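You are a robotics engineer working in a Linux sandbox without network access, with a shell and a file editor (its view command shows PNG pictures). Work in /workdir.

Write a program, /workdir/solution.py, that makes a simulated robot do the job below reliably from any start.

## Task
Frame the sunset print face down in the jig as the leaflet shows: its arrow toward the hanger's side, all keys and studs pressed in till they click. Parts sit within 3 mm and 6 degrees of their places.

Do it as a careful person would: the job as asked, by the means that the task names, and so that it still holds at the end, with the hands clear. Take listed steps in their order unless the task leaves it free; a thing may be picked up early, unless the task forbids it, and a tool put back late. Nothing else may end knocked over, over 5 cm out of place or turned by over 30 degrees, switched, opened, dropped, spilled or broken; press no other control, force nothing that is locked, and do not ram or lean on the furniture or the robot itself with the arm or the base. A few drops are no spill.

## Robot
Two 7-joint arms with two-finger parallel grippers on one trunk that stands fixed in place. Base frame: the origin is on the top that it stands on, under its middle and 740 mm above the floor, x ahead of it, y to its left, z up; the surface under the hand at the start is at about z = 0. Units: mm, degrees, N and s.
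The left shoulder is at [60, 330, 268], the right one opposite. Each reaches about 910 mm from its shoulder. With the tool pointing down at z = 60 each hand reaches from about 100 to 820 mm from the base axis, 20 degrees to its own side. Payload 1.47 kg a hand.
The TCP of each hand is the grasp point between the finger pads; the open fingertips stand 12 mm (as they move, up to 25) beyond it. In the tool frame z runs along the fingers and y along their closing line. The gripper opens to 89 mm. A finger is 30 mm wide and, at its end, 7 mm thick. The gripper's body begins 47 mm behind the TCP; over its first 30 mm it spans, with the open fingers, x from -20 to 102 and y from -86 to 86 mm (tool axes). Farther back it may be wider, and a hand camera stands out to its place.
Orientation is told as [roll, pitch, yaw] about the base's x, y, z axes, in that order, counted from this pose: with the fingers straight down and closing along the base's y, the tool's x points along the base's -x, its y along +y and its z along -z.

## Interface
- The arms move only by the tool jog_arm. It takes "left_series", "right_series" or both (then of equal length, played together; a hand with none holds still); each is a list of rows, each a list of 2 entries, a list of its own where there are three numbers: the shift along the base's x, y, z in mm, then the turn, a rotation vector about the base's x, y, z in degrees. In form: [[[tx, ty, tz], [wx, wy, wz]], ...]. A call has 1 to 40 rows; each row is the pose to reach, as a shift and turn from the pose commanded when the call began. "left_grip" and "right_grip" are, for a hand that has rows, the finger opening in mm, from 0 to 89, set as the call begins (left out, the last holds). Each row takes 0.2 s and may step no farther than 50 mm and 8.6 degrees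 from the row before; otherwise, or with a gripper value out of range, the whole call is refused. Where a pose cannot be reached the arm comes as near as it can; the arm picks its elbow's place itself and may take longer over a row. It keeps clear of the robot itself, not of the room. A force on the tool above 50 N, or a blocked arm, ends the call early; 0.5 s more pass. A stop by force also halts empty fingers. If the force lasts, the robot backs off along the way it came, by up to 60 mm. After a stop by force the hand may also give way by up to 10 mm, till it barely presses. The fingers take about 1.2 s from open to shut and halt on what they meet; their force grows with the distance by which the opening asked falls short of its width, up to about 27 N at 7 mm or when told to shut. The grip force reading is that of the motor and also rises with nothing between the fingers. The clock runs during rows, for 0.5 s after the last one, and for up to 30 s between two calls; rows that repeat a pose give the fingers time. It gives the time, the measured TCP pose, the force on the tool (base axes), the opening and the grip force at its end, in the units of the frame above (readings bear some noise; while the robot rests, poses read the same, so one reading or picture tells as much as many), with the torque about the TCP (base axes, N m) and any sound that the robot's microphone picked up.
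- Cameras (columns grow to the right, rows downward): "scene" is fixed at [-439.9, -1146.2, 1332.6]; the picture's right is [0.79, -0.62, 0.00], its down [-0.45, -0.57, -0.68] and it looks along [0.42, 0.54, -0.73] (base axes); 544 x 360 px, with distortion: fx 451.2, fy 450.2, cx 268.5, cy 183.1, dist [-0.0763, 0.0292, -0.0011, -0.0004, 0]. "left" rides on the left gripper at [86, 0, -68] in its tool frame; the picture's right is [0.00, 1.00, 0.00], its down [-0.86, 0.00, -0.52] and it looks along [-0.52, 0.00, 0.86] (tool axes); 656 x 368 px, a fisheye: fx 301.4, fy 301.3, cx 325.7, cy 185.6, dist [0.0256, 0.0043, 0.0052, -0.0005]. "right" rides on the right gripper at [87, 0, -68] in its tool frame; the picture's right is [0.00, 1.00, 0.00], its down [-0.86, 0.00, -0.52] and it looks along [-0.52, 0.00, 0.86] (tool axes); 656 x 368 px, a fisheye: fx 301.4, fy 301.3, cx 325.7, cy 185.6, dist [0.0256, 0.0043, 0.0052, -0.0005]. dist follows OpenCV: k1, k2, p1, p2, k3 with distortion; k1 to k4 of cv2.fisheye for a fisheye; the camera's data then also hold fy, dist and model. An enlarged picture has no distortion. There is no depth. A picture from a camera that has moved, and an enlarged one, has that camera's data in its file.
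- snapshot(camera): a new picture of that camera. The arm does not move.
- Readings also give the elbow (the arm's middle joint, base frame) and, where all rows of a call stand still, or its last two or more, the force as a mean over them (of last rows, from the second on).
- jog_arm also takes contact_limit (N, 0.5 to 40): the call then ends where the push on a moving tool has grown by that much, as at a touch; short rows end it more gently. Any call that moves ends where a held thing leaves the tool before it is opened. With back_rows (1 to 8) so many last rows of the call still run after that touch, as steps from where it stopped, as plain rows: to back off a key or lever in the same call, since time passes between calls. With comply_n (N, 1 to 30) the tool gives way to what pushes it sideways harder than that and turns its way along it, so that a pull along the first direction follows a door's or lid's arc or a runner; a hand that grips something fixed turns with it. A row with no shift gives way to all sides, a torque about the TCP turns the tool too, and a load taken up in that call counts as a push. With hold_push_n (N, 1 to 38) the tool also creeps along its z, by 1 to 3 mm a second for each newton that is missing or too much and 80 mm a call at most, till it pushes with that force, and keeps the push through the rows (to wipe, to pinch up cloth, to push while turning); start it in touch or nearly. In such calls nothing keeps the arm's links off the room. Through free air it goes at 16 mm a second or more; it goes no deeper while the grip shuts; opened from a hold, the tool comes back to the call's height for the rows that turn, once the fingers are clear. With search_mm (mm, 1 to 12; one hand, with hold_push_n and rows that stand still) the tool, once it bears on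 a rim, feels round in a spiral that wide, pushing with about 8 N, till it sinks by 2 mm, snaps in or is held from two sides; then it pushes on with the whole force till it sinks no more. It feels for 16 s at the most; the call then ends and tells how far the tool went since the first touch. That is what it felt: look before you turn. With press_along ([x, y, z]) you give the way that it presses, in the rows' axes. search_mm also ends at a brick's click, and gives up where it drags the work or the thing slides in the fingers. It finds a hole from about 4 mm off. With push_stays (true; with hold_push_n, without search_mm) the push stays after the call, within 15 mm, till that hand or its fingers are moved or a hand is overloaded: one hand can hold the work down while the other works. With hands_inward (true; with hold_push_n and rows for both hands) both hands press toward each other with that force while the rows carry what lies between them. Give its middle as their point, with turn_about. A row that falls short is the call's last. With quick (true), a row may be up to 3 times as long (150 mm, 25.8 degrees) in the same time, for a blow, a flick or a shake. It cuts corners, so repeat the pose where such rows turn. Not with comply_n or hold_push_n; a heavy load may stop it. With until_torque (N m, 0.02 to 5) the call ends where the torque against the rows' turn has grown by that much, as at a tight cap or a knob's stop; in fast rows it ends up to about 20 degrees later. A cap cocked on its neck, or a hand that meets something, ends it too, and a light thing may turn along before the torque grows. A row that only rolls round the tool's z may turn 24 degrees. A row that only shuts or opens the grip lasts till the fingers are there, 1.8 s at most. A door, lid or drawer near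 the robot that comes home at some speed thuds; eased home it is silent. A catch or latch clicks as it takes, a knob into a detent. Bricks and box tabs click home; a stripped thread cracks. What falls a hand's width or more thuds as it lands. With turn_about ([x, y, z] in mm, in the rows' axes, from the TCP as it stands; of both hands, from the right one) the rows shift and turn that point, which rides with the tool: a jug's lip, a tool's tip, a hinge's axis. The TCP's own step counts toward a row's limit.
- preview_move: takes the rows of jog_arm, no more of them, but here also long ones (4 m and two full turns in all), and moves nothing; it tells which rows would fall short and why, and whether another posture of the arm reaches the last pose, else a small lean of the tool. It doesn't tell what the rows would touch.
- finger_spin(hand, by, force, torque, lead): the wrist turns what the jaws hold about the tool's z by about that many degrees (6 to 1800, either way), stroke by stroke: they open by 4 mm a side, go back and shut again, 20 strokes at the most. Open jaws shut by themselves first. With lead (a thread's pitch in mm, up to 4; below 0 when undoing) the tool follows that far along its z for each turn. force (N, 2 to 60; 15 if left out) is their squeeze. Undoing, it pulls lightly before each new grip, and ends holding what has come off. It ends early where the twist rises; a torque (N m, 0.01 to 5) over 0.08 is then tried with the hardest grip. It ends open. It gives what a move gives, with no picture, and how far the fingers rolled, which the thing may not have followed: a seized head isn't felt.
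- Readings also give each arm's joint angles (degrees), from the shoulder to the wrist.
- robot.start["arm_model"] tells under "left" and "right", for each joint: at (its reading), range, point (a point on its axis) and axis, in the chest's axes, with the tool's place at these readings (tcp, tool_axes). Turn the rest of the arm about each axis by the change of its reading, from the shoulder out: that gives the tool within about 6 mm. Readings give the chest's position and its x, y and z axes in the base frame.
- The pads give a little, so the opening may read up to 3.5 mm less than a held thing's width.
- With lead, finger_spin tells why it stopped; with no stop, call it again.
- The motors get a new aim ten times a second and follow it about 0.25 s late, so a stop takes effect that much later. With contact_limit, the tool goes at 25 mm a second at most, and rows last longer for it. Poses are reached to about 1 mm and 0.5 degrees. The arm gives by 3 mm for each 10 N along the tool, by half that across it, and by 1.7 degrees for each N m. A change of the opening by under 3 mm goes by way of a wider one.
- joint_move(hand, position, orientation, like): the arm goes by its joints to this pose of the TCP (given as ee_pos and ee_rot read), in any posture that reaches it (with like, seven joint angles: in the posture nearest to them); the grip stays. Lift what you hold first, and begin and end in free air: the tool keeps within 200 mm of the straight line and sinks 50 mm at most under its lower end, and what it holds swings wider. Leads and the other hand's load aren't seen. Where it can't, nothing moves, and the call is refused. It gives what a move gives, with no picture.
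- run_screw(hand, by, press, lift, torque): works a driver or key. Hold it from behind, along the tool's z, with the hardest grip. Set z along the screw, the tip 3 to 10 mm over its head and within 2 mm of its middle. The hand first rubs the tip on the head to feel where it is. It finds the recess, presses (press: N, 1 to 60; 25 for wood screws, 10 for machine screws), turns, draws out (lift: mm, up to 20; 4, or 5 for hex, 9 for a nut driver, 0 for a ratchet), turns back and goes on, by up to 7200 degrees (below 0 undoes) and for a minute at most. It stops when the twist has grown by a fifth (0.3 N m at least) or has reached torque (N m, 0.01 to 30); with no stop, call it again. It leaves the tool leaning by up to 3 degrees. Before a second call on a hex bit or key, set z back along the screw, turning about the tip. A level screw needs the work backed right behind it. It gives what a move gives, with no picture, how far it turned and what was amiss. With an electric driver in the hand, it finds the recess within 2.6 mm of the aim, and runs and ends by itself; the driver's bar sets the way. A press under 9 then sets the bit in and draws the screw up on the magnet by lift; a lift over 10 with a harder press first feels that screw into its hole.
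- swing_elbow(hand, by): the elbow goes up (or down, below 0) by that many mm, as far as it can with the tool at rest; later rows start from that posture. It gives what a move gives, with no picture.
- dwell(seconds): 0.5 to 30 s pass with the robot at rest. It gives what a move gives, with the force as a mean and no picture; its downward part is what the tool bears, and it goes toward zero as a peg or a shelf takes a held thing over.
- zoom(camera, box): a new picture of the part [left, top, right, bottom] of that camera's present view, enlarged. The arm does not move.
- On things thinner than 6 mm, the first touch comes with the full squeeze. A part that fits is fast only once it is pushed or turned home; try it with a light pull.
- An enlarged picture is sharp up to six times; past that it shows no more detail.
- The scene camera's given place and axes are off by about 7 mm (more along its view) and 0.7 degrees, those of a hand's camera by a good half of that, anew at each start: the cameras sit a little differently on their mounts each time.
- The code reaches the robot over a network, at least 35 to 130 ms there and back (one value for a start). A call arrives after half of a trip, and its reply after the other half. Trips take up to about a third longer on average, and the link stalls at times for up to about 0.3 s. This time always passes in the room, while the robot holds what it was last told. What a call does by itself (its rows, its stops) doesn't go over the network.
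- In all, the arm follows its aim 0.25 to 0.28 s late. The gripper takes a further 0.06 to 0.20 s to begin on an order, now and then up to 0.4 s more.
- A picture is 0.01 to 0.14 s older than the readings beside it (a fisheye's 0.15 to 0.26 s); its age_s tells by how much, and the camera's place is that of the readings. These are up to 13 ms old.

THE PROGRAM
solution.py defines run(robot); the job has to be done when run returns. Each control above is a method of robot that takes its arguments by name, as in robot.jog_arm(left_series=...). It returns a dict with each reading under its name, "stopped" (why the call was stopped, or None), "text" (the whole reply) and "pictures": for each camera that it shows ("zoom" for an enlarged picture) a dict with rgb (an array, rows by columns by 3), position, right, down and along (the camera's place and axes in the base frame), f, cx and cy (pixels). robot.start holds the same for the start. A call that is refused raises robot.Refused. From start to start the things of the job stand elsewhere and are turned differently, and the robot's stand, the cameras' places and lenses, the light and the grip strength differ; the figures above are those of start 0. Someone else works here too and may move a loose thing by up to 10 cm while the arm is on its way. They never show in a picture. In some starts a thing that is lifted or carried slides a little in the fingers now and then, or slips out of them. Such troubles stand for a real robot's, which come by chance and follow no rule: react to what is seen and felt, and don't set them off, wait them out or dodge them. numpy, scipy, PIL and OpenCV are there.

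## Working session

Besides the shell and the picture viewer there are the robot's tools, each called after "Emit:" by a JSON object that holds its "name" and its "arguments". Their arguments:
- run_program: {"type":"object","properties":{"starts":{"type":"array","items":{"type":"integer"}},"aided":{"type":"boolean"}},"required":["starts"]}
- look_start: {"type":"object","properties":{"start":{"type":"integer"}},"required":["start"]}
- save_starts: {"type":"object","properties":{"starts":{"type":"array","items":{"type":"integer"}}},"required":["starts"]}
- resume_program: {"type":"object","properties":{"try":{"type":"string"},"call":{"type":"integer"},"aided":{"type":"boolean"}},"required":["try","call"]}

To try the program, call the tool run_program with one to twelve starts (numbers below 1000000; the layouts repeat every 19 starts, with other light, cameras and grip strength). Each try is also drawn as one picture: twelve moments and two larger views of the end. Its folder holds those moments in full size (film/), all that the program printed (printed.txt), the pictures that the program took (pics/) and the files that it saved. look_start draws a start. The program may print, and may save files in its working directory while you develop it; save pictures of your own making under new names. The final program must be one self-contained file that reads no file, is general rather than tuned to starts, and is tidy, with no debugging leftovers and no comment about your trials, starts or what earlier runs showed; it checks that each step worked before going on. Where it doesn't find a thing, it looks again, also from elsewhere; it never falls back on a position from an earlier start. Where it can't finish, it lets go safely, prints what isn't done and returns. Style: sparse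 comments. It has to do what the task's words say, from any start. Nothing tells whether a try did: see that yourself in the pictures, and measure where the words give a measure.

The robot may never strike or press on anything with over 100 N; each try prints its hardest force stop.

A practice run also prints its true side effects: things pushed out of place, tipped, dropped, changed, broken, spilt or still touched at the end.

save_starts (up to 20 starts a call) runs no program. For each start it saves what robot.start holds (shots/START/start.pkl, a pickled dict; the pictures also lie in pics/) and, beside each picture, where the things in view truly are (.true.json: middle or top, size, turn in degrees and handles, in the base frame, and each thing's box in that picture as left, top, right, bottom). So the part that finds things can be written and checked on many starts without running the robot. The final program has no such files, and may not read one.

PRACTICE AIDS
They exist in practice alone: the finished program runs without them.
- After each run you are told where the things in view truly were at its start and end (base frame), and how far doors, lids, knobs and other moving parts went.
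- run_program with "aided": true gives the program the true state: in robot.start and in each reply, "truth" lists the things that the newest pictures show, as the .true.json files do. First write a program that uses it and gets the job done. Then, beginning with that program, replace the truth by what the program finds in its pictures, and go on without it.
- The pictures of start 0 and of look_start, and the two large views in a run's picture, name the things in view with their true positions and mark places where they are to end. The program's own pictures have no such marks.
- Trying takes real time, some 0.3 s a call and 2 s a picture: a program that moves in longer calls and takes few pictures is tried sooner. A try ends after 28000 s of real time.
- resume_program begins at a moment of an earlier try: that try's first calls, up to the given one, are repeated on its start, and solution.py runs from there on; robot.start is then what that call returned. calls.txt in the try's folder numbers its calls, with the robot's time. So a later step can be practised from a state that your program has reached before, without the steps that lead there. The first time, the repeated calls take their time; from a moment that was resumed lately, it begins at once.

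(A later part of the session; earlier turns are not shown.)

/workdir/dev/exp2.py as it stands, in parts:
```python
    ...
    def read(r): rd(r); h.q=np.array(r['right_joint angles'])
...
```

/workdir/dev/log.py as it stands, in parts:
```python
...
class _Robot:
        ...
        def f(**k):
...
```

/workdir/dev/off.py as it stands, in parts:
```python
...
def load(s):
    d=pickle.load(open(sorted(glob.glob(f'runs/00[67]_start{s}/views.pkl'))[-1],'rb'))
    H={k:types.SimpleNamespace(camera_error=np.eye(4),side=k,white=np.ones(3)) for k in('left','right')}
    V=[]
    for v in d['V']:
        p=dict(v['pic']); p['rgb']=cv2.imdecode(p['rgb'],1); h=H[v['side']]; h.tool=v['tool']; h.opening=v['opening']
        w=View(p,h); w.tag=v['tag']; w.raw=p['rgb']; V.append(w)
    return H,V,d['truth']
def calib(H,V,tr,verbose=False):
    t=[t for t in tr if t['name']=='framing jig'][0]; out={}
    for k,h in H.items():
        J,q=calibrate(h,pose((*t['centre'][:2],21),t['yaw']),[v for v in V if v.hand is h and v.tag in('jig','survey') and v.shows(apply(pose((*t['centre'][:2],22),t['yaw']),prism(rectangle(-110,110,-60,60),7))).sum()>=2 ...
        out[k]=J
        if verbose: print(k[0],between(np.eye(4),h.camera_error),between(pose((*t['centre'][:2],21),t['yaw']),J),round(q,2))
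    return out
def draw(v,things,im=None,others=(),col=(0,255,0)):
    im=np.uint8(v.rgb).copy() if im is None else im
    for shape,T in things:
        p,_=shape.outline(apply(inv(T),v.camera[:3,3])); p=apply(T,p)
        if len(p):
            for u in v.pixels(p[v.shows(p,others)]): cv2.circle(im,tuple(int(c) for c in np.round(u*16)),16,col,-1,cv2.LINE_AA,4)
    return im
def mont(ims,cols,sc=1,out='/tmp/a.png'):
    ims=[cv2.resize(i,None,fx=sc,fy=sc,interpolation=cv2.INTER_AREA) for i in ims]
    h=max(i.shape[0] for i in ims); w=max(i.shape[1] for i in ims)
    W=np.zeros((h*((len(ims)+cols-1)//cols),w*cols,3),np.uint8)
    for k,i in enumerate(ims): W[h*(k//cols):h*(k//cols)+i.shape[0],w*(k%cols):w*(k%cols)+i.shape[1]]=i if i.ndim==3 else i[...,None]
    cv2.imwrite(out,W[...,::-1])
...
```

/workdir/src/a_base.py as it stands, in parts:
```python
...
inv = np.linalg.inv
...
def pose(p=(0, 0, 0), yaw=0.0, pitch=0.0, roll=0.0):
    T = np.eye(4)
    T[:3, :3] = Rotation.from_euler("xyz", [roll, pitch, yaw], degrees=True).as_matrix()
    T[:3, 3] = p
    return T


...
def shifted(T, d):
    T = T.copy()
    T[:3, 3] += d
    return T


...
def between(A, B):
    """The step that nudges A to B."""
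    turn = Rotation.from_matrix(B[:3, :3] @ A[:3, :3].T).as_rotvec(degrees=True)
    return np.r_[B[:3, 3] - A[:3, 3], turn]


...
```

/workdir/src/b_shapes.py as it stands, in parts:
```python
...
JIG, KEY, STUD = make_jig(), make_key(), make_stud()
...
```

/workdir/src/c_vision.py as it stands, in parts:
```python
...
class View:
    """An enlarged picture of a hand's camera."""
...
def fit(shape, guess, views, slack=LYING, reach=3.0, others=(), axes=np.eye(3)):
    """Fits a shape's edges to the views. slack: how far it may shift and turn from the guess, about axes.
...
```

Emit:
{"name": "run_program", "arguments": {"starts": [7,1], "aided": true}}

```text
start 7: the program ran to its end; ended at 67 s after 47 calls; force stops 0; side effects: none; picture: runs/009_start7/film.png
truly, at the start (base frame, mm): framing jig middle [412.0, 115.0, 19.0], turned -90.0 degrees; long mitred rail middle [272.0, 115.0, 18.0], turned -90.0 degrees; short mitred rail middle [368.0, -276.0, 9.0], turned 8.0 degrees; long mitred rail middle [207.0, 115.0, 18.0], turned -90.0 degrees; short mitred rail middle [195.0, -270.0, 9.0], turned -9.0 degrees; narrow pane middle [303.0, 365.0, 18.0], turned -90.0 degrees; window mount middle [479.0, 365.0, 18.0], turned -90.0 degrees; sunset print middle [215.0, 365.0, 19.0], turned -90.0 degrees; frame backing middle [391.0, 365.0, 20.0], turned -90.0 degrees; butterfly key middle [189.0, -46.0, 16.0], turned 173.0 degrees; butterfly key middle [491.0, -135.0, 16.0], turned 18.0 degrees; butterfly key middle [158.0, -210.0, 7.0], turned -134.0 degrees; butterfly key middle [486.0, -83.0, 16.0], turned 9.0 degrees; press stud middle [402.0, -101.0, 19.0], turned -69.0 degrees; press stud middle [196.0, -107.0, 19.0], turned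 57.0 degrees; press stud middle [420.0, -52.0, 19.0], turned 129.0 degrees
truly, at the end (base frame, mm): framing jig middle [412.0, 115.0, 19.0], turned -90.0 degrees; long mitred rail middle [272.0, 115.0, 18.0], turned -90.0 degrees; short mitred rail middle [368.0, -276.0, 9.0], turned 8.0 degrees; long mitred rail middle [207.0, 115.0, 18.0], turned -90.0 degrees; short mitred rail middle [195.0, -270.0, 9.0], turned -9.0 degrees; narrow pane middle [303.0, 365.0, 18.0], turned -90.0 degrees; window mount middle [479.0, 365.0, 18.0], turned -90.0 degrees; sunset print middle [215.0, 365.0, 19.0], turned -90.0 degrees; frame backing middle [391.0, 365.0, 20.0], turned -90.0 degrees; butterfly key middle [189.0, -46.0, 16.0], turned 173.0 degrees; butterfly key middle [491.0, -135.0, 16.0], turned 18.0 degrees; butterfly key middle [158.0, -210.0, 7.0], turned -134.0 degrees; butterfly key middle [486.0, -83.0, 16.0], turned 9.0 degrees; press stud middle [402.0, -101.0, 19.0], turned -69.0 degrees; press stud middle [196.0, -107.0, 19.0], turned 57.0 degrees; press stud middle [420.0, -52.0, 19.0], turned 129.0 degrees

start 1: the program ran to its end; ended at 68 s after 47 calls; force stops 0; side effects: none; picture: runs/009_start1/film.png
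truly, at the start (base frame, mm): framing jig middle [412.0, 15.0, 19.0], turned -90.0 degrees; long mitred rail middle [119.0, -70.0, 9.0], turned 106.0 degrees; short mitred rail middle [437.0, -171.0, 18.0], turned 170.0 degrees; long mitred rail middle [207.0, 15.0, 18.0], turned -90.0 degrees; short mitred rail middle [502.0, -264.0, 18.0], turned 62.0 degrees; narrow pane middle [303.0, 265.0, 18.0], turned -90.0 degrees; window mount middle [479.0, 265.0, 18.0], turned -90.0 degrees; sunset print middle [215.0, 265.0, 19.0], turned -90.0 degrees; frame backing middle [391.0, 265.0, 20.0], turned -90.0 degrees; butterfly key middle [336.0, -194.0, 16.0], turned 31.0 degrees; butterfly key middle [175.0, -273.0, 16.0], turned 24.0 degrees; butterfly key middle [277.0, -98.0, 16.0], turned -91.0 degrees; butterfly key middle [428.0, -243.0, 16.0], turned 58.0 degrees; press stud middle [180.0, -327.0, 19.0], turned 32.0 degrees; press stud middle [253.0, -23.0, 19.0], turned -7.0 degrees; press stud middle [293.0, 12.0, 19.0], turned 62.0 degrees
truly, at the end (base frame, mm): framing jig middle [412.0, 15.0, 19.0], turned -90.0 degrees; long mitred rail middle [119.0, -70.0, 9.0], turned 106.0 degrees; short mitred rail middle [437.0, -171.0, 18.0], turned 170.0 degrees; long mitred rail middle [207.0, 15.0, 18.0], turned -90.0 degrees; short mitred rail middle [502.0, -264.0, 18.0], turned 62.0 degrees; narrow pane middle [303.0, 265.0, 18.0], turned -90.0 degrees; window mount middle [479.0, 265.0, 18.0], turned -90.0 degrees; sunset print middle [215.0, 265.0, 19.0], turned -90.0 degrees; frame backing middle [391.0, 265.0, 20.0], turned -90.0 degrees; butterfly key middle [336.0, -194.0, 16.0], turned 31.0 degrees; butterfly key middle [175.0, -273.0, 16.0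], turned 24.0 degrees; butterfly key middle [277.0, -98.0, 16.0], turned -91.0 degrees; butterfly key middle [428.0, -243.0, 16.0], turned 58.0 degrees; press stud middle [180.0, -327.0, 19.0], turned 32.0 degrees; press stud middle [253.0, -23.0, 19.0], turned -7.0 degrees; press stud middle [293.0, 12.0, 19.0], turned 62.0 degrees
```

```bash
cd /workdir && cat runs/009_start7/log.txt | tr -s ' '; cat runs/009_start1/log.txt | tr -s ' '
```

```text
[ 32.2 26.4 24.9 110.5 -15.1 46.5 -25. ]
go aim [0. 0. 0. 0. 0. 0.] tool [-0.5 -1.5 -0.3 -0.2 -0. 0.1] q [0. 0. 0. 0. 0. 0. 0.]
A aim [0.3 0.9 0.2 0. 0. 0. ] tool [-0.1 0.4 -0.5 -0.2 0.1 0. ] q [ 0.2 0.3 0. -0.5 -0.1 0.2 0.1]
A aim [0.4 0.7 0.5 0. 0. 0. ] tool [-0.1 0.4 0.7 -0.2 -0. 0. ] q [ 0.1 0.2 0. -0.5 0. 0.3 0.1]
A aim [0.4 0.4 0.1 0. 0. 0. ] tool [ 0.6 0.8 0.3 -0.2 0.1 0. ] q [ 0.2 0.4 0. -0.8 -0.1 0.4 0. ]
A aim [ 0.1 -0.1 -0.1 0. 0. 0. ] tool [-0.2 0.6 -0.7 -0.2 -0. 0. ] q [ 0.2 0.4 0. -0.5 -0.1 0.2 0.2]
A aim [ 0.2 -0.4 0.3 0. 0. 0. ] tool [ 0.4 -0.3 0.8 -0.2 -0. 0. ] q [ 0. 0.1 0. -0.4 0. 0.2 0. ]
A aim [-0.1 -0.2 -0.2 0. 0. 0. ] tool [ 0.3 -0.3 0.5 -0.2 -0. 0. ] q [ 0.1 0.2 0. -0.4 0. 0.2 0. ]
A aim [-0.2 -0.1 -0.5 0. 0. 0. ] tool [-0.2 0.8 0.3 -0.2 -0. 0. ] q [ 0.2 0.3 0. -0.6 -0.1 0.3 0.1]
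A aim [-0.1 -0.5 -0.7 0. 0. 0. ] tool [ 0.3 -0.5 -0.9 -0.2 -0. 0. ] q [ 0.1 0.3 0. -0.4 -0.1 0.1 0.1]
B aim [-0.3 -0.2 -0.1 0. 0. 0. ] tool [ 0.2 -0.2 0.3 -0.2 -0. 0. ] q [ 0.1 0.2 0. -0.4 0. 0.2 0. ]
B aim [-0.4 -0.1 -0.3 0. 0. 0. ] tool [ 0.2 -0.2 0.3 -0.2 -0. 0. ] q [ 0.1 0.2 0. -0.4 0. 0.2 0. ]
B aim [-0.5 -0. -0.5 0. 0. 0. ] tool [-0.6 -0.4 -0.7 -0.2 -0. 0. ] q [ 0.1 0.2 0. -0.2 -0.1 0. 0.1]
B aim [-0.2 0.2 -0.1 0. 0. 0. ] tool [ 0.1 -0.4 0.1 -0.2 -0. 0. ] q [ 0.1 0.2 0. -0.4 0. 0.2 0. ]
B aim [-0.2 0.5 -0.1 0. 0. 0. ] tool [ 0.1 -0.4 0.1 -0.2 -0. 0. ] q [ 0.1 0.2 0. -0.4 0. 0.2 0. ]
B aim [-0.3 0.7 -0.2 0. 0. 0. ] tool [ 0.1 -0.4 0.1 -0.2 -0. 0. ] q [ 0.1 0.2 0. -0.4 0. 0.2 0. ]
B aim [-0.4 1. -0.2 0. 0. 0. ] tool [ 0.1 -0.4 0.1 -0.2 -0. 0. ] q [ 0.1 0.2 0. -0.4 0. 0.2 0. ]
B aim [-0.4 1.2 -0.3 0. 0. 0. ] tool [-0.6 0.5 -0.3 -0.2 -0. 0. ] q [ 0.2 0.3 0. -0.5 -0.1 0.2 0.2]
C aim [-0.2 1.2 -0.3 0. 0. 0. ] tool [ 1. 0. -0.3 -0.2 -0. 0. ] q [ 0.1 0.3 0. -0.6 -0.1 0.2 0. ]
C aim [-0. 1.2 -0.3 0. 0. 0. ] tool [ 0.9 0.1 -0.4 -0.2 -0. 0. ] q [ 0.1 0.4 0. -0.6 -0.1 0.2 0. ]
C aim [ 0.2 1.2 -0.3 0. 0. 0. ] tool [ 0.9 0.1 -0.3 -0.2 -0. 0. ] q [ 0.1 0.3 0. -0.6 -0.1 0.2 0. ]
C aim [ 0.4 1.2 -0.3 0. 0. 0. ] tool [ 0.4 1.1 -0.4 -0.2 0.1 0. ] q [ 0.2 0.5 0. -0.7 -0.1 0.3 0.2]
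C aim [ 0.6 1.2 -0.3 0. 0. 0. ] tool [ 0.3 1.2 -1.4 -0.2 0.1 0. ] q [ 0.2 0.6 -0.1 -0.7 -0.2 0.1 0.2]
C aim [ 0.8 1.2 -0.3 0. 0. 0. ] tool [ 0.3 1.1 -1.4 -0.2 -0. 0. ] q [ 0.3 0.6 -0.1 -0.7 -0.2 0.1 0.2]
C aim [ 1. 1.2 -0.3 0. 0. 0. ] tool [ 1.2 1.2 -1.4 -0.2 -0. 0. ] q [ 0.3 0.7 -0.1 -0.9 -0.2 0.2 0.1]
C aim [ 1.2 1.2 -0.3 0. 0. 0. ] tool [ 1.2 1.3 -1.4 -0.2 -0. 0. ] q [ 0.3 0.7 -0.1 -0.9 -0.2 0.2 0.2]
D aim [ 1.2 1.2 -0.3 0. 0. 0.1] tool [ 1.2 1.3 -1.4 -0.2 -0. 0. ] q [ 0.3 0.7 -0.1 -0.9 -0.2 0.2 0.2]
D aim [ 1.2 1.2 -0.3 0. 0. 0.2] tool [ 1.2 1.3 -1.4 -0.2 -0. 0. ] q [ 0.3 0.7 -0.1 -0.9 -0.2 0.2 0.2]
D aim [ 1.2 1.2 -0.3 0. 0. 0.3] tool [ 1.3 1.5 -0.5 -0.2 -0. 0. ] q [ 0.2 0.6 -0.1 -0.9 -0.2 0.3 0.1]
D aim [ 1.2 1.2 -0.3 0. 0. 0.4] tool [ 1.4 1.5 -0.5 -0.2 -0. 0.6] q [ 0.1 0.6 0. -0.9 -0.2 0.3 -0.4]
D aim [ 1.2 1.2 -0.3 0. 0. 0.5] tool [ 1. 0.9 -0.4 -0.2 -0. 0.5] q [ 0.1 0.5 0. -0.7 -0.2 0.2 -0.4]
D aim [ 1.2 1.2 -0.3 0. 0. 0.6] tool [ 0.7 0.9 -0.6 -0.2 -0. 0.5] q [ 0.1 0.5 0. -0.7 -0.2 0.2 -0.3]
E aim [0. 0. 0. 0. 0. 0.] tool [-0.3 0.2 -0.9 -0.2 0.1 0. ] q [ 0.1 0.3 0. -0.4 -0.1 0.1 0.1]
E aim [0. 0. 0. 0. 0. 0.] tool [ 0.2 0.4 0. -0.2 0.1 0. ] q [ 0.1 0.3 0. -0.5 -0.1 0.2 0.1]
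E aim [0. 0. 0. 0. 0. 0.] tool [-1.7 0.6 -0.2 -0.2 0.1 0. ] q [ 0.2 0.2 0.1 -0.3 -0.1 0.1 0.2]
E aim [0. 0. 0. 0. 0. 0.] tool [-2.2 -0.6 -0.3 -0.2 0.1 0. ] q [0.1 0. 0.1 0. 0. 0. 0.2]
F aim [0. 0. 0. 0. 0. 0.] tool [ 0.9 -0.1 -0.7 -0.2 0.1 0. ] q [ 0. 0.4 0. -0.5 -0.1 0.2 0. ]
F aim [0. 0. 0. 0. 0. 0.] tool [-0.8 -0.2 -1. -0.2 0.1 0. ] q [ 0.1 0.3 0.1 -0.3 -0.2 0.1 0.2]
F aim [0. 0. 0. 0. 0. 0.] tool [-0.5 -0.4 0.1 -0.2 0.1 0. ] q [ 0. 0.2 0.1 -0.3 -0.1 0.2 0.1]
F aim [0. 0. 0. 0. 0. 0.] tool [-0.1 0.5 -0.6 -0.2 0.1 0. ] q [ 0. 0.4 0.1 -0.5 -0.2 0.2 0.2]
G aim [0. 0. 0. 0. 0. 0.] tool [ 0. 0.5 -0.2 -0.2 -0. 0. ] q [ 0. 0.3 0.1 -0.5 -0.2 0.2 0.2]
G aim [0. 0. 0. 0. 0. 0.] tool [ 0. 0.5 -0.3 -0.2 -0. 0. ] q [ 0. 0.3 0.1 -0.5 -0.2 0.2 0.2]
G aim [0. 0. 0. 0. 0. 0.] tool [ 0. 0.5 -0.3 -0.2 -0. 0. ] q [ 0. 0.3 0.1 -0.5 -0.2 0.2 0.2]
[ 60.9 24.1 -6.2 111.1 3.7 45. -37.5]
go aim [0. 0. 0. 0. 0. 0.] tool [-2.1 -0.9 -0.4 0.1 0.1 -0.2] q [0. 0. 0. 0. 0. 0. 0.]
A aim [1.3 0.5 0.2 0. 0. 0. ] tool [ 0.1 0.1 -0.5 -0. 0.1 -0.2] q [-0.1 0.4 0. -0.6 0.1 0.2 -0.2]
A aim [1.2 0.5 0.5 0. 0. 0. ] tool [ 0.2 0.2 0.3 -0. 0.1 -0.2] q [-0.1 0.3 0. -0.6 0. 0.3 -0.1]
A aim [1.1 0.4 0.4 0. 0. 0. ] tool [ 0.3 0.3 1.5 -0. 0.1 -0.2] q [-0.1 0.2 0. -0.6 0. 0.5 -0.1]
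A aim [ 0.9 0.2 -0.5 0. 0. 0. ] tool [ 1.3 -0.1 -0.8 -0. 0.1 -0.2] q [-0.3 0.5 0. -0.6 0.1 0.2 -0.3]
A aim [ 0.1 0.2 -0.1 0. 0. 0. ] tool [ 0.2 0.3 -0.8 -0. 0.1 -0.2] q [-0.2 0.4 0.1 -0.6 0. 0.2 -0.1]
A aim [-0. 0.1 0.4 0. 0. 0. ] tool [ 0.5 0.2 0.5 -0. 0.1 -0.2] q [-0.2 0.3 0.1 -0.6 0. 0.3 -0.1]
A aim [-0.3 -0.1 0.1 0. 0. 0. ] tool [ 0.6 0.2 0.3 -0. 0.1 -0.2] q [-0.2 0.3 0.1 -0.6 0. 0.3 -0.1]
A aim [-0.7 -0.2 -0.1 0. 0. 0. ] tool [ 0.4 0.1 -0.9 -0. 0.1 -0.2] q [-0.2 0.5 0.1 -0.6 0. 0.1 -0.1]
B aim [-0.9 -0.2 0.5 0. 0. 0. ] tool [-0.2 -0.7 -0.1 -0. 0.1 -0.2] q [-0.2 0.2 0.1 -0.4 0. 0.2 -0.1]
B aim [-0.8 0.2 0.5 0. 0. 0. ] tool [-1. -0.2 -0.1 -0. 0.1 -0.2] q [-0.1 0.2 0.1 -0.3 0. 0.2 0. ]
B aim [-0.2 0.3 0.6 0. 0. 0. ] tool [ 0.3 0.2 1. -0. 0.1 -0.2] q [-0.2 0.2 0.1 -0.6 0. 0.4 -0.1]
B aim [-0.4 0.2 0. 0. 0. 0. ] tool [ 0.3 0. 0.1 -0. 0.1 -0.2] q [-0.3 0.4 0.1 -0.6 0. 0.3 -0.1]
B aim [-0.5 0.2 -0.1 0. 0. 0. ] tool [-0.1 -0.6 0. -0. 0.1 -0.2] q [-0.3 0.2 0.1 -0.4 0. 0.2 -0.1]
B aim [-0.5 0.5 -0.1 0. 0. 0. ] tool [-0.1 -0.6 0. -0. 0.1 -0.2] q [-0.3 0.2 0.1 -0.4 0. 0.2 -0.1]
B aim [-0.4 0.9 -0.1 0. 0. 0. ] tool [-0.6 0.8 -0.2 -0. 0.1 -0.2] q [-0.2 0.3 0.2 -0.6 0. 0.2 0. ]
B aim [-0.1 0.4 0.1 0. 0. 0. ] tool [-0.6 0.8 -0.2 -0. 0.1 -0.2] q [-0.2 0.3 0.2 -0.6 0. 0.2 0. ]
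C aim [0.1 0.4 0.1 0. 0. 0. ] tool [-0.6 0.8 -0.2 -0. 0.1 -0.2] q [-0.2 0.3 0.2 -0.6 0. 0.2 0. ]
C aim [0.3 0.4 0.1 0. 0. 0. ] tool [-0.6 0.8 -0.2 -0. 0.1 -0.2] q [-0.2 0.3 0.2 -0.6 0. 0.2 0. ]
C aim [0.5 0.4 0.1 0. 0. 0. ] tool [ 0.6 0.2 -1.4 -0. 0.1 -0.2] q [-0.3 0.5 0.2 -0.6 0. 0.1 -0.1]
C aim [0.7 0.4 0.1 0. 0. 0. ] tool [ 0.5 0.2 -1.2 -0. 0.1 -0.2] q [-0.3 0.5 0.2 -0.6 0. 0.1 -0.1]
C aim [0.9 0.4 0.1 0. 0. 0. ] tool [ 1.9 0.6 -1.2 -0. 0.1 -0.2] q [-0.4 0.7 0.2 -0.9 0. 0.2 -0.2]
C aim [1.1 0.4 0.1 0. 0. 0. ] tool [ 1.8 0.6 -1.2 -0. 0.1 -0.2] q [-0.4 0.6 0.2 -0.9 0. 0.2 -0.2]
C aim [1.3 0.4 0.1 0. 0. 0. ] tool [ 1.3 -0.4 -1.1 -0. 0.1 -0.2] q [-0.4 0.5 0.2 -0.6 0. 0.1 -0.2]
C aim [1.5 0.4 0.1 0. 0. 0. ] tool [ 1.2 -0.7 0.1 -0. 0.1 -0.2] q [-0.4 0.4 0.2 -0.6 0. 0.3 -0.2]
D aim [1.5 0.4 0.1 0. 0. 0.1] tool [ 2.4 -0.7 -1.2 -0. 0.1 -0.2] q [-0.5 0.5 0.2 -0.6 0. 0.1 -0.4]
D aim [1.5 0.4 0.1 0. 0. 0.2] tool [ 1.7 0.8 -0.1 -0. 0.1 0.4] q [-0.5 0.5 0.3 -0.9 -0.1 0.4 -0.7]
D aim [1.5 0.4 0.1 0. 0. 0.3] tool [ 1.7 0.6 -0.3 -0. 0.1 0.3] q [-0.5 0.5 0.3 -0.9 -0.1 0.4 -0.7]
D aim [1.5 0.4 0.1 0. 0. 0.4] tool [ 1.7 0.6 -0.2 -0. 0.1 0.3] q [-0.5 0.5 0.3 -0.9 -0.1 0.4 -0.7]
D aim [1.5 0.4 0.1 0. 0. 0.5] tool [ 1.7 0.6 -0.2 -0. 0.1 0.3] q [-0.5 0.5 0.3 -0.9 -0.1 0.4 -0.7]
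D aim [1.5 0.4 0.1 0. 0. 0.6] tool [ 1.7 0.6 -0.2 -0. 0.1 0.3] q [-0.5 0.5 0.3 -0.9 -0.1 0.4 -0.7]
E aim [0. 0. 0. 0. 0. 0.] tool [ 0.4 0.2 -0.3 -0.1 0.2 -0.2] q [-0.5 0.5 0.4 -0.8 -0.2 0.5 0. ]
E aim [0. 0. 0. 0. 0. 0.] tool [ 0. 0. -1.8 -0.1 0.2 -0.2] q [-0.7 0.5 0.6 -0.7 -0.3 0.2 0.1]
E aim [0. 0. 0. 0. 0. 0.] tool [-0.1 -0.2 0.1 -0.1 0.2 -0.2] q [-0.9 0.3 0.8 -0.6 -0.4 0.5 0.2]
E aim [0. 0. 0. 0. 0. 0.] tool [-0.7 0.8 0.7 -0.1 0.2 -0.2] q [-1. 0.3 1.1 -0.7 -0.6 0.5 0.4]
F aim [0. 0. 0. 0. 0. 0.] tool [-0.1 0.2 0.6 -0.1 0.2 -0.2] q [-1.3 0.3 1.2 -0.7 -0.7 0.5 0.3]
F aim [0. 0. 0. 0. 0. 0.] tool [-0.5 -0.1 -0.3 -0.1 0.2 -0.2] q [ 0.6 0.4 -0.8 -0.5 0.5 0.4 -0.4]
F aim [0. 0. 0. 0. 0. 0.] tool [ 0.4 -0.5 -0.8 -0.1 0.2 -0.2] q [ 0.3 0.4 -0.6 -0.6 0.4 0.3 -0.5]
F aim [0. 0. 0. 0. 0. 0.] tool [ 0.6 -0.5 -0.9 -0.1 0.2 -0.2] q [ 0.1 0.4 -0.4 -0.6 0.3 0.3 -0.4]
G aim [0. 0. 0. 0. 0. 0.] tool [ 0.6 -0.5 -0.7 -0. 0.2 -0.2] q [ 0.1 0.4 -0.4 -0.6 0.3 0.3 -0.4]
G aim [0. 0. 0. 0. 0. 0.] tool [ 0.6 -0.5 -0.7 -0.1 0.2 -0.2] q [ 0.1 0.4 -0.4 -0.6 0.3 0.3 -0.4]
G aim [0. 0. 0. 0. 0. 0.] tool [ 0.6 -0.5 -0.7 -0.1 0.2 -0.2] q [ 0.1 0.4 -0.4 -0.6 0.3 0.3 -0.4]
```

```bash
cd /workdir && cat >> dev/off.py <<'EOF'
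def views(run):
    d=sorted(glob.glob(f'runs/{run}*'))[-1] if not os.path.isdir(f'runs/{run}') else f'runs/{run}'
    V=[]; f=open(d+'/views.pk','rb')
    while True:
        try: v=pickle.load(f)
        except EOFError: break
        V.append(v)
    class L:
        def __len__(s): return len(V)
        def __getitem__(s,i):
            v=V[i]; p=dict(v['pic']); p['rgb']=cv2.imdecode(p['rgb'],1)
            w=View(p,types.SimpleNamespace(camera_error=v['err'],side=v['side'],tool=v['tool'],opening=v['opening'],grey=v['grey'])); w.raw=p['rgb']; w.pic=p; return w
    return L()
def P(T): return np.r_[T[:3,3],Rotation.from_matrix(T[:3,:3]).as_euler('xyz',degrees=True)[::-1]]
EOF
grep -v '^   #' runs/008_start7/log.txt | head -3
cat > /tmp/t.py <<'EOF'
exec(open('/workdir/dev/off.py').read())
V=views('008_start16'); print(len(V))
J=pose((411.24,115.78,21.85),-89.79)
mont([draw(V[i],[(JIG,J)]) for i in range(12)],4,0.7)
for i in range(12): print(V[i].f,V[i].centre,V[i].pic.get('age_s'),P(inv(V[i].tool)@V[i].told))
EOF
export OMP_NUM_THREADS=1; python /tmp/t.py
```

```text
calib right [ 5.85  4.23  8.82  1.01 -0.58 -0.77] [411.25 114.46  22.26 -89.77   0.02   0.01] 0.6430995475113123
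flip [np.float32(0.7733333), np.float32(0.27854666)]
FIT long rail [271.52 111.74  19.06 -89.73   0.06  -0.04] [ 1.75 -1.4  -0.05  0.02  0.03 -0.2 ] 0.76106197
17
720.8 [929.9 531.1] 0.173 [ 86.28  -0.4  -68.4   89.96  -0.07 -31.14]
537.0 [897.  629.9] 0.193 [ 86.2   -0.35 -68.5   90.    -0.01 -31.13]
509.5 [329.7 402.7] 0.2 [ 85.78   0.17 -68.55  90.02  -0.06 -31.15]
513.2 [342.4 405.9] 0.184 [ 87.03  -0.58 -68.22  90.04  -0.04 -31.12]
521.4 [314.1 411.3] 0.201 [ 87.18  -0.08 -68.5   89.98  -0.02 -31.14]
549.9 [334.9 235.5] 0.197 [ 85.96  -0.45 -68.3   89.96  -0.07 -31.13]
985.4 [338.8 -24.3] 0.205 [ 85.96  -0.45 -68.3   89.96  -0.07 -31.13]
1051.0 [339.1 -47.1] 0.201 [ 85.96  -0.45 -68.3   89.96  -0.07 -31.13]
564.5 [359.5 441.1] 0.198 [ 86.83  -0.5  -68.2   89.99   0.01 -31.08]
404.5 [304.2 331.7] 0.175 [ 87.01  -0.59 -68.4   90.01   0.01 -31.12]
408.9 [317.9 331.6] 0.192 [ 86.9   -0.7  -68.3   89.93   0.01 -31.11]
408.9 [317.9 331.6] 0.182 [ 87.1   -0.6  -68.5   89.94   0.03 -31.12]
```

View /tmp/a.png

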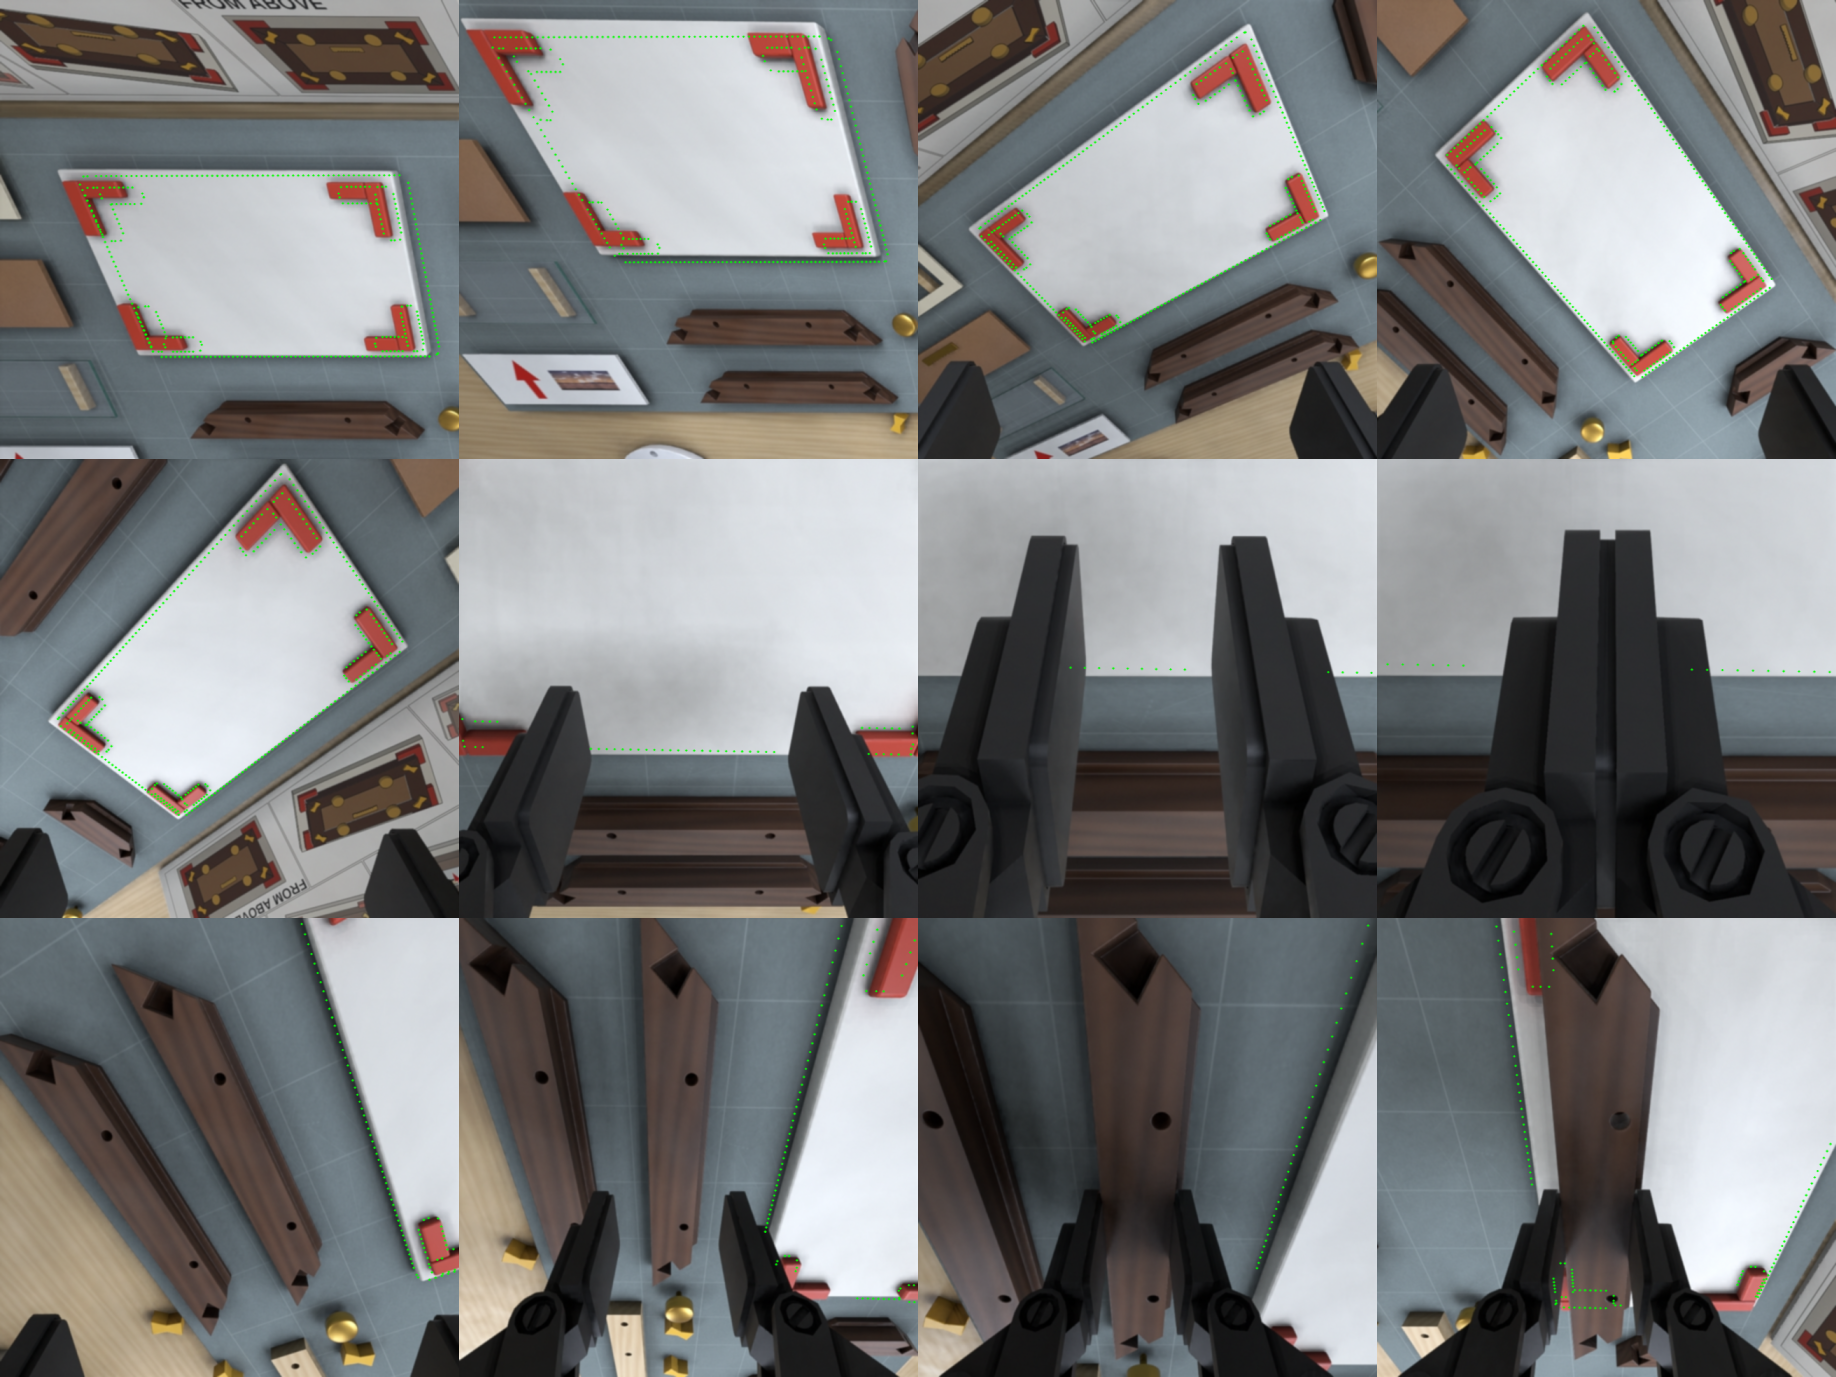

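```bash
cd /workdir && cat > /tmp/t.py <<'EOF'
exec(open('/workdir/dev/off.py').read())
for run in ('008_start16','008_start7'):
    V=views(run)
    J=pose((412,115,21),-90); ims=[]
    for i in range(5):
        v=V[i]
        T,q=fit(JIG,J,[v],(10,10,6,.7,.7,5),reach=7); print(i,between(J,T),round(q,2),end=' | ')
        T=max((fit(JIG,shifted(J,(a,b,0)),[v],(10,10,6,.7,.7,5),reach=7) for a in(-8,0,8) for b in(-12,0,12)),key=lambda f:f[1])[0]
        T,q=fit(JIG,T,[v],(10,10,10,3,3,5),reach=2); print(between(J,T),round(q,2), between(np.eye(4),inv(v.told)@J@inv(T)@v.told))
        ims.append(draw(v,[(JIG,T)]))
    print({k:v for k,v in V[0].pic.items() if k!='rgb'})
EOF
export OMP_NUM_THREADS=1; python /tmp/t.py; cat runs/008_start16/pics/000_right.json; grep -n "#[0-9] \|#1[0-3] " runs/008_start16/log.txt | cut -c1-110
```

```text
0 [ 3.62 -6.81  7.52 -1.45  0.22 -0.13] 0.54 | [ 3.81  3.73 10.03  0.31  0.06 -0.23] 0.99 [ 1.18 -0.67  8.7   0.06  0.38 -0.09]
1 [ 3.76  1.28 -5.46  0.55  0.14 -0.24] 0.54 | [ 5.08  2.47  9.69  0.21  0.05 -0.3 ] 0.99 [ 1.32 -1.21  9.31  0.05  0.33 -0.15]
2 [ 3.83  0.19  8.48  0.3  -0.13 -0.31] 0.98 | [ 3.83  0.19  8.49  0.31 -0.14 -0.31] 0.98 [ 0.11 -1.49  8.9   0.05  0.45 -0.09]
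3 [-0.92  3.69  9.11  0.18  0.18 -0.22] 0.99 | [-0.92  3.67  9.12  0.2   0.22 -0.22] 0.99 [ 1.37 -0.46  9.38 -0.02  0.35 -0.13]
4 [-5.07  1.92  8.57 -0.14  0.13 -0.3 ] 0.99 | [-5.07  1.92  8.59 -0.13  0.14 -0.3 ] 0.99 [ 0.6  -0.18  9.93 -0.01  0.32 -0.16]
{'position': array([ 507.7, -201.4,  436. ]), 'right': array([ 0., -1., -0.]), 'down': array([-0.91, -0.  ,  0.41]), 'along': array([-0.41,  0.  , -0.91]), 'f': 720.8, 'cx': 929.9, 'cy': 531.1, 'age_s': 0.173}
0 [ 1.94 -7.47  7.24 -1.57  0.25 -0.05] 0.52 | [ 2.17  2.67 10.26  0.1   0.07 -0.15] 0.99 [ 1.68 -2.22  9.5   0.07  0.15 -0.09]
1 [ 2.25  0.98 -4.96  0.39  0.15 -0.12] 0.55 | [ 3.63  1.96 10.32  0.01  0.05 -0.15] 0.98 [ 1.93 -2.63 10.43  0.05  0.09 -0.12]
2 [ 3.32 -0.41  9.69  0.11 -0.01 -0.12] 0.99 | [ 3.32 -0.41  9.71  0.11 -0.01 -0.12] 0.99 [ 0.81 -2.2   9.9   0.05  0.15 -0.05]
3 [-1.87  1.91 10.51  0.05  0.06 -0.11] 0.99 | [-1.87  1.9  10.53  0.07  0.06 -0.11] 0.99 [ 2.12 -2.68 10.19 -0.01  0.12 -0.08]
4 [-4.85 -0.2  10.27 -0.04  0.03 -0.17] 0.99 | [-4.85 -0.21 10.29 -0.03  0.04 -0.17] 0.99 [ 2.89 -2.48 10.55 -0.01  0.13 -0.11]
{'position': array([ 506. , -200.7,  439.4]), 'right': array([-0., -1.,  0.]), 'down': array([-0.91,  0.  ,  0.41]), 'along': array([-0.41, -0.  , -0.91]), 'f': 722.6, 'cx': 927.7, 'cy': 534.8, 'age_s': 0.211}
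{"position": [352.2, -144.9, 342.8], "right": [-0.0015, 1.0, 0.0005], "down": [0.8561, 0.001, 0.5167], "along": [0.5167, 0.0012, -0.8561], "f": 301.4, "cx": 325.7, "cy": 185.6, "fy": 301.3, "dist": [0.0256, 0.0043, 0.0052, -0.0005], "model": "fisheye", "age_s": 0.19}1:   #1 t4 l n19 d[-25.2  35.8  61.4]  -> [425.1, 321.2, 326.8] [-0.2, 0.2, 148.5] F[0.9, 0.0, -0.3] o88.9 g0.
2:   #2 t6 l n4 d[-5.3  7.5 12.9]  -> [421.1, 330.2, 338.6] [0.3, 0.0, -179.9] F[0.0, 0.3, -0.2] o88.9 g0.1 le
3:   #3 t10 r n19 d[ -15.9 -152.5   54.4]  -> [423.7, -298.2, 329.4] [0.1, -0.2, -148.0] F[-0.7, 0.2, -0.6] o8
4:   #4 t12 r n4 d[ -3.4 -32.1  11.4]  -> [419.5, -329.3, 341.4] [0.0, -0.1, 180.0] F[0.4, 0.4, 1.4] o88.8 g0.
5:   #5 t14 l n9 d[-190.  250.  -60.]  -> [227.9, 579.4, 280.3] [0.3, -0.1, -150.0] F[0.3, -0.1, 0.0] o88.9 g0
6:   #6 t16 r n7 d[ 10. 130.  20.]  -> [430.4, -201.8, 357.6] [0.0, 7.0, -180.0] F[0.7, 0.7, -0.1] o88.8 g0.0 
7:   #7 zoom v0
8:   #8 t18 r n7 d[-140.    0.  -20.]  -> [289.1, -200.3, 341.6] [0.0, 0.0, -179.9] F[0.1, -0.5, -0.5] o88.8 g
9:   #9 zoom v1
10:   #10 t22 r n12 d[ 142.6  302.1 -109.1]  -> [433.4, 101.4, 230.7] [0.0, -0.1, 146.7] F[0.0, 0.4, 0.1] o88.
11:   #11 zoom v2
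12:   #12 t25 r n14 d[-40.1 -10.9  -0.9]  -> [392.4, 90.9, 229.7] [0.1, 14.9, -128.4] F[0.2, -0.1, 0.8] o88.8 
13:   #13 zoom v3
```

```bash
cd /workdir && cat > /tmp/t.py <<'EOF'
exec(open('/workdir/dev/off.py').read())
for s in (0,3,5,9,12,17):
    H,V,tr=load(s); d=pickle.load(open(sorted(glob.glob(f'runs/00[67]_start{s}/views.pkl'))[-1],'rb'))
    print('==',s)
    for side in H:
        D=np.array([v.told[:3,3]-(v.tool@d['mount'][side])[:3,3] for v in V if v.hand.side==side]); print(side,D[:7].round(1).tolist())
    calib(H,V,tr,True)
    for v in V: v.told=v.tool@d['mount'][v.hand.side]
    calib(H,V,tr,True)
EOF
export OMP_NUM_THREADS=1; python /tmp/t.py; grep -o "ee_pos.\{0,30\}" runs/005_start1/printed.txt | head -5; tail -c 1500 runs/005_start1/printed.txt
```

```text
== 0
left [[0.6, 0.7, 0.1], [0.6, 0.8, -0.0], [0.6, 0.7, 0.1], [0.6, 0.7, 0.1], [0.2, -0.3, 0.2], [1.1, -0.2, 0.3], [0.8, 1.2, -0.3]]
right [[1.1, -0.3, 0.2], [1.1, -0.4, 0.2], [1.3, -0.6, 0.2], [1.3, -0.6, 0.2], [0.8, -0.9, 0.2], [1.2, 0.3, 0.6], [0.4, 0.5, -0.0]]
l [-2.82  1.92 -0.49  0.04  0.12 -0.57] [ 0.16 -0.14  0.8  -0.03 -0.01  0.11] 0.98
r [ 2.19  0.71 -7.88  0.11 -0.04 -0.  ] [ 0.46 -0.51  0.49 -0.03 -0.01 -0.  ] 0.99
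l [-2.85  0.82  0.52  0.06  0.12 -0.43] [-0.06 -0.12 -0.72 -0.01 -0.02 -0.02] 0.98
r [ 2.33 -0.33 -7.83  0.08  0.05  0.05] [ 0.04 -0.03 -0.24 -0.01 -0.01  0.  ] 0.99
== 3
left [[-0.4, 0.7, -0.0], [-0.4, 0.8, -0.0], [-0.1, 0.7, -0.1], [-0.1, 0.7, -0.1], [0.3, 0.3, 0.1], [0.1, 0.5, -0.0], [-0.5, 0.2, -0.1]]
right [[0.3, 1.1, 0.1], [0.3, 1.1, 0.1], [0.5, 1.1, 0.2], [0.5, 1.1, 0.2], [0.5, 1.3, -0.1], [-0.2, 1.0, 0.3], [-0.1, 0.4, 0.1]]
l [-0.28  0.88 -5.77  0.15  0.32 -0.11] [-0.18  0.08  1.64 -0.03 -0.01  0.08] 0.98
r [-0.41 -0.7  -3.86  0.04  0.26  0.08] [ 0.23  0.65  0.2  -0.   -0.01 -0.01] 0.98
l [-0.6   0.67 -5.49  0.09  0.35 -0.31] [-0.06  0.13  1.43 -0.01 -0.01  0.3 ] 0.98
r [-0.97 -1.65 -3.22 -0.04  0.28  0.14] [ 0.07 -0.19 -0.61 -0.01 -0.01 -0.06] 0.97
== 5
left [[0.4, -0.9, -0.3], [0.4, -0.9, -0.3], [0.4, -0.9, 0.1], [0.4, -0.9, 0.2], [-0.2, -0.3, 0.1], [0.5, -1.0, -0.0], [0.8, -0.2, 0.0]]
right [[-0.5, -1.4, 0.1], [-0.5, -1.4, 0.1], [-0.3, -1.3, 0.2], [-0.3, -1.3, 0.2], [-1.1, -1.2, 0.3], [0.3, -1.1, 0.1], [0.3, -0.4, 0.2]]
l [ 2.03 -0.15 -2.28  0.1  -0.06  0.47] [ 0.07 -0.12  1.07 -0.01 -0.01 -0.37] 0.99
r [ 0.52 -0.98  1.67  0.38  0.31 -0.27] [-0.53 -0.55  0.68  0.02  0.   -0.01] 0.97
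l [ 2.71 -0.59 -2.18  0.09 -0.16  0.59] [ 0.17 -0.09  0.84 -0.02 -0.02 -0.5 ] 0.99
r [ 1.8  -3.27  3.98  0.11  0.19 -0.25] [ 0.19  0.06 -1.97 -0.   -0.   -0.07] 0.98
== 9
left [[0.2, -0.9, -0.0], [0.2, -0.9, -0.0], [0.4, -0.5, 0.0], [0.4, -0.6, 0.0], [-0.3, -0.3, 0.1], [0.3, -1.2, 0.2], [0.6, -0.4, -0.1]]
right [[-0.7, -1.6, -0.3], [-0.7, -1.6, -0.3], [-0.7, -1.6, -0.3], [-0.7, -1.6, -0.3], [-1.2, -1.0, -0.1], [-0.2, -1.3, -0.4], [0.5, -0.5, -0.1]]
l [-0.76  0.58 -7.71  0.16 -0.02 -0.31] [ 0.04 -0.62  1.21 -0.04 -0.    0.03] 0.95
r [-1.76  1.32 -7.45  0.18 -0.2   0.09] [-0.66 -1.03  0.24 -0.04 -0.01 -0.  ] 0.95
l [-0.25  0.04 -6.3   0.22  0.   -0.27] [ 0.   -0.1  -0.66 -0.02 -0.02  0.03] 0.95
r [-1.1   0.71 -6.21  0.04 -0.19  0.15] [-0.02  0.   -0.86 -0.03 -0.01 -0.03] 0.96
== 12
left [[0.8, 0.8, -0.1], [0.8, 0.7, -0.1], [0.8, 0.9, -0.0], [0.8, 0.9, -0.0], [0.3, -0.2, 0.0], [1.4, -0.1, -0.2], [0.2, 0.8, -0.2]]
right [[2.3, -0.5, 0.4], [2.3, -0.6, 0.3], [2.4, -0.2, -0.1], [2.4, -0.2, -0.1], [1.8, -0.7, -0.3], [2.1, 0.5, 0.4], [0.4, 1.0, 0.1]]
l [-3.55 -2.33 -8.45 -0.2   0.15  0.14] [ 0.51  0.35  1.45  0.   -0.02  0.03] 0.97
r [ 0.94  0.36 -2.25  0.25 -0.2   0.01] [ 1.29 -0.03  0.41 -0.05 -0.03 -0.03] 0.99
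l [-4.05 -4.02 -6.38 -0.16  0.15  0.14] [ 0.03  0.16 -1.   -0.01 -0.    0.09] 0.96
r [ 0.84 -0.25 -2.06  0.45 -0.17  0.03] [-0.05 -0.   -0.39 -0.03 -0.01 -0.06] 0.99
== 17
left [[-0.2, 0.6, -0.3], [-0.3, 0.6, -0.3], [-0.3, 1.0, 0.0], [-0.3, 1.0, 0.0], [0.1, 0.6, 0.0], [-0.1, 0.8, -0.2], [-0.8, -0.1, -0.2]]
right [[1.1, 0.7, 0.2], [1.1, 0.7, 0.2], [0.9, 1.2, 0.1], [0.9, 1.2, 0.1], [1.3, 0.7, 0.5], [0.4, 1.5, 0.3], [-0.2, 0.6, 0.2]]
l [ 2.09  3.22 -1.87  0.   -0.01 -0.35] [-0.05  0.18  0.93  0.   -0.01  0.32] 0.98
r [1.37 3.11 0.76 0.09 0.29 0.15] [ 0.4   0.17  2.91 -0.01 -0.01  0.23] 0.98
l [ 1.71  2.76 -0.9  -0.03 -0.04 -0.14] [-0.02  0.13  0.18 -0.02 -0.    0.14] 0.98
r [0.63 2.24 1.39 0.11 0.33 0.24] [-0.3  -0.15  1.56 -0.01 -0.01  0.17] 0.98
right go [ 350. -150.  120.] -> [348.3, -151.5, 123.5] [0.2, 0.0, -0.1] F [-1.4, 0.5, -0.2] open 26.1 t 2.2 
left go [350.  124.1 187.3] -> [366.6, 137.6, 216.5] [-11.1, -42.2, -61.4] F [0.5, 0.0, 0.1] open 88.9 t 5.2 
right go [ 350. -150.  120.] -> [350.7, -151.6, 119.2] [-0.2, 0.0, -90.0] F [-0.1, 0.7, -0.3] open 26.1 t 9.0 
right go [ 350. -150.  120.] -> [350.7, -151.5, 119.3] [-0.2, 0.0, -90.0] F [-0.4, 0.4, -0.1] open 65.8 t 11.9 
right go [ 350. -150.  120.] -> [350.7, -151.5, 119.2] [-0.2, 0.0, -90.0] F [0.5, 0.5, 0.0] open 25.8 t 14.6 
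0.51 times; it has an f, cx and cy of its own {'position': array([350.1, -65.3, 187.7]), 'right': array([ 1.    , -0.001 , -0.0034]), 'down': array([ 0.0009, -0.8553,  0.5181]), 'along': array([-0.0034, -0.5181, -0.8553]), 'f': 152.9, 'cx': 327.8, 'cy': 327.8, 'age_s': 0.167, 'rgb': (656, 656, 3)}
1.36 times; it has an f, cx and cy of its own {'position': array([350.1, -65.3, 187.7]), 'right': array([ 1.    , -0.001 , -0.0034]), 'down': array([ 0.0009, -0.8553,  0.5181]), 'along': array([-0.0034, -0.5181, -0.8553]), 'f': 410.3, 'cx': 322.5, 'cy': 331.6, 'age_s': 0.187, 'rgb': (656, 656, 3)}
2.17 times; it has an f, cx and cy of its own {'position': array([350.1, -65.3, 187.7]), 'right': array([ 1.    , -0.001 , -0.0034]), 'down': array([ 0.0009, -0.8553,  0.5181]), 'along': array([-0.0034, -0.5181, -0.8553]), 'f': 654.9, 'cx': 329.9, 'cy': 667.0, 'age_s': 0.177, 'rgb': (656, 656, 3)}
```

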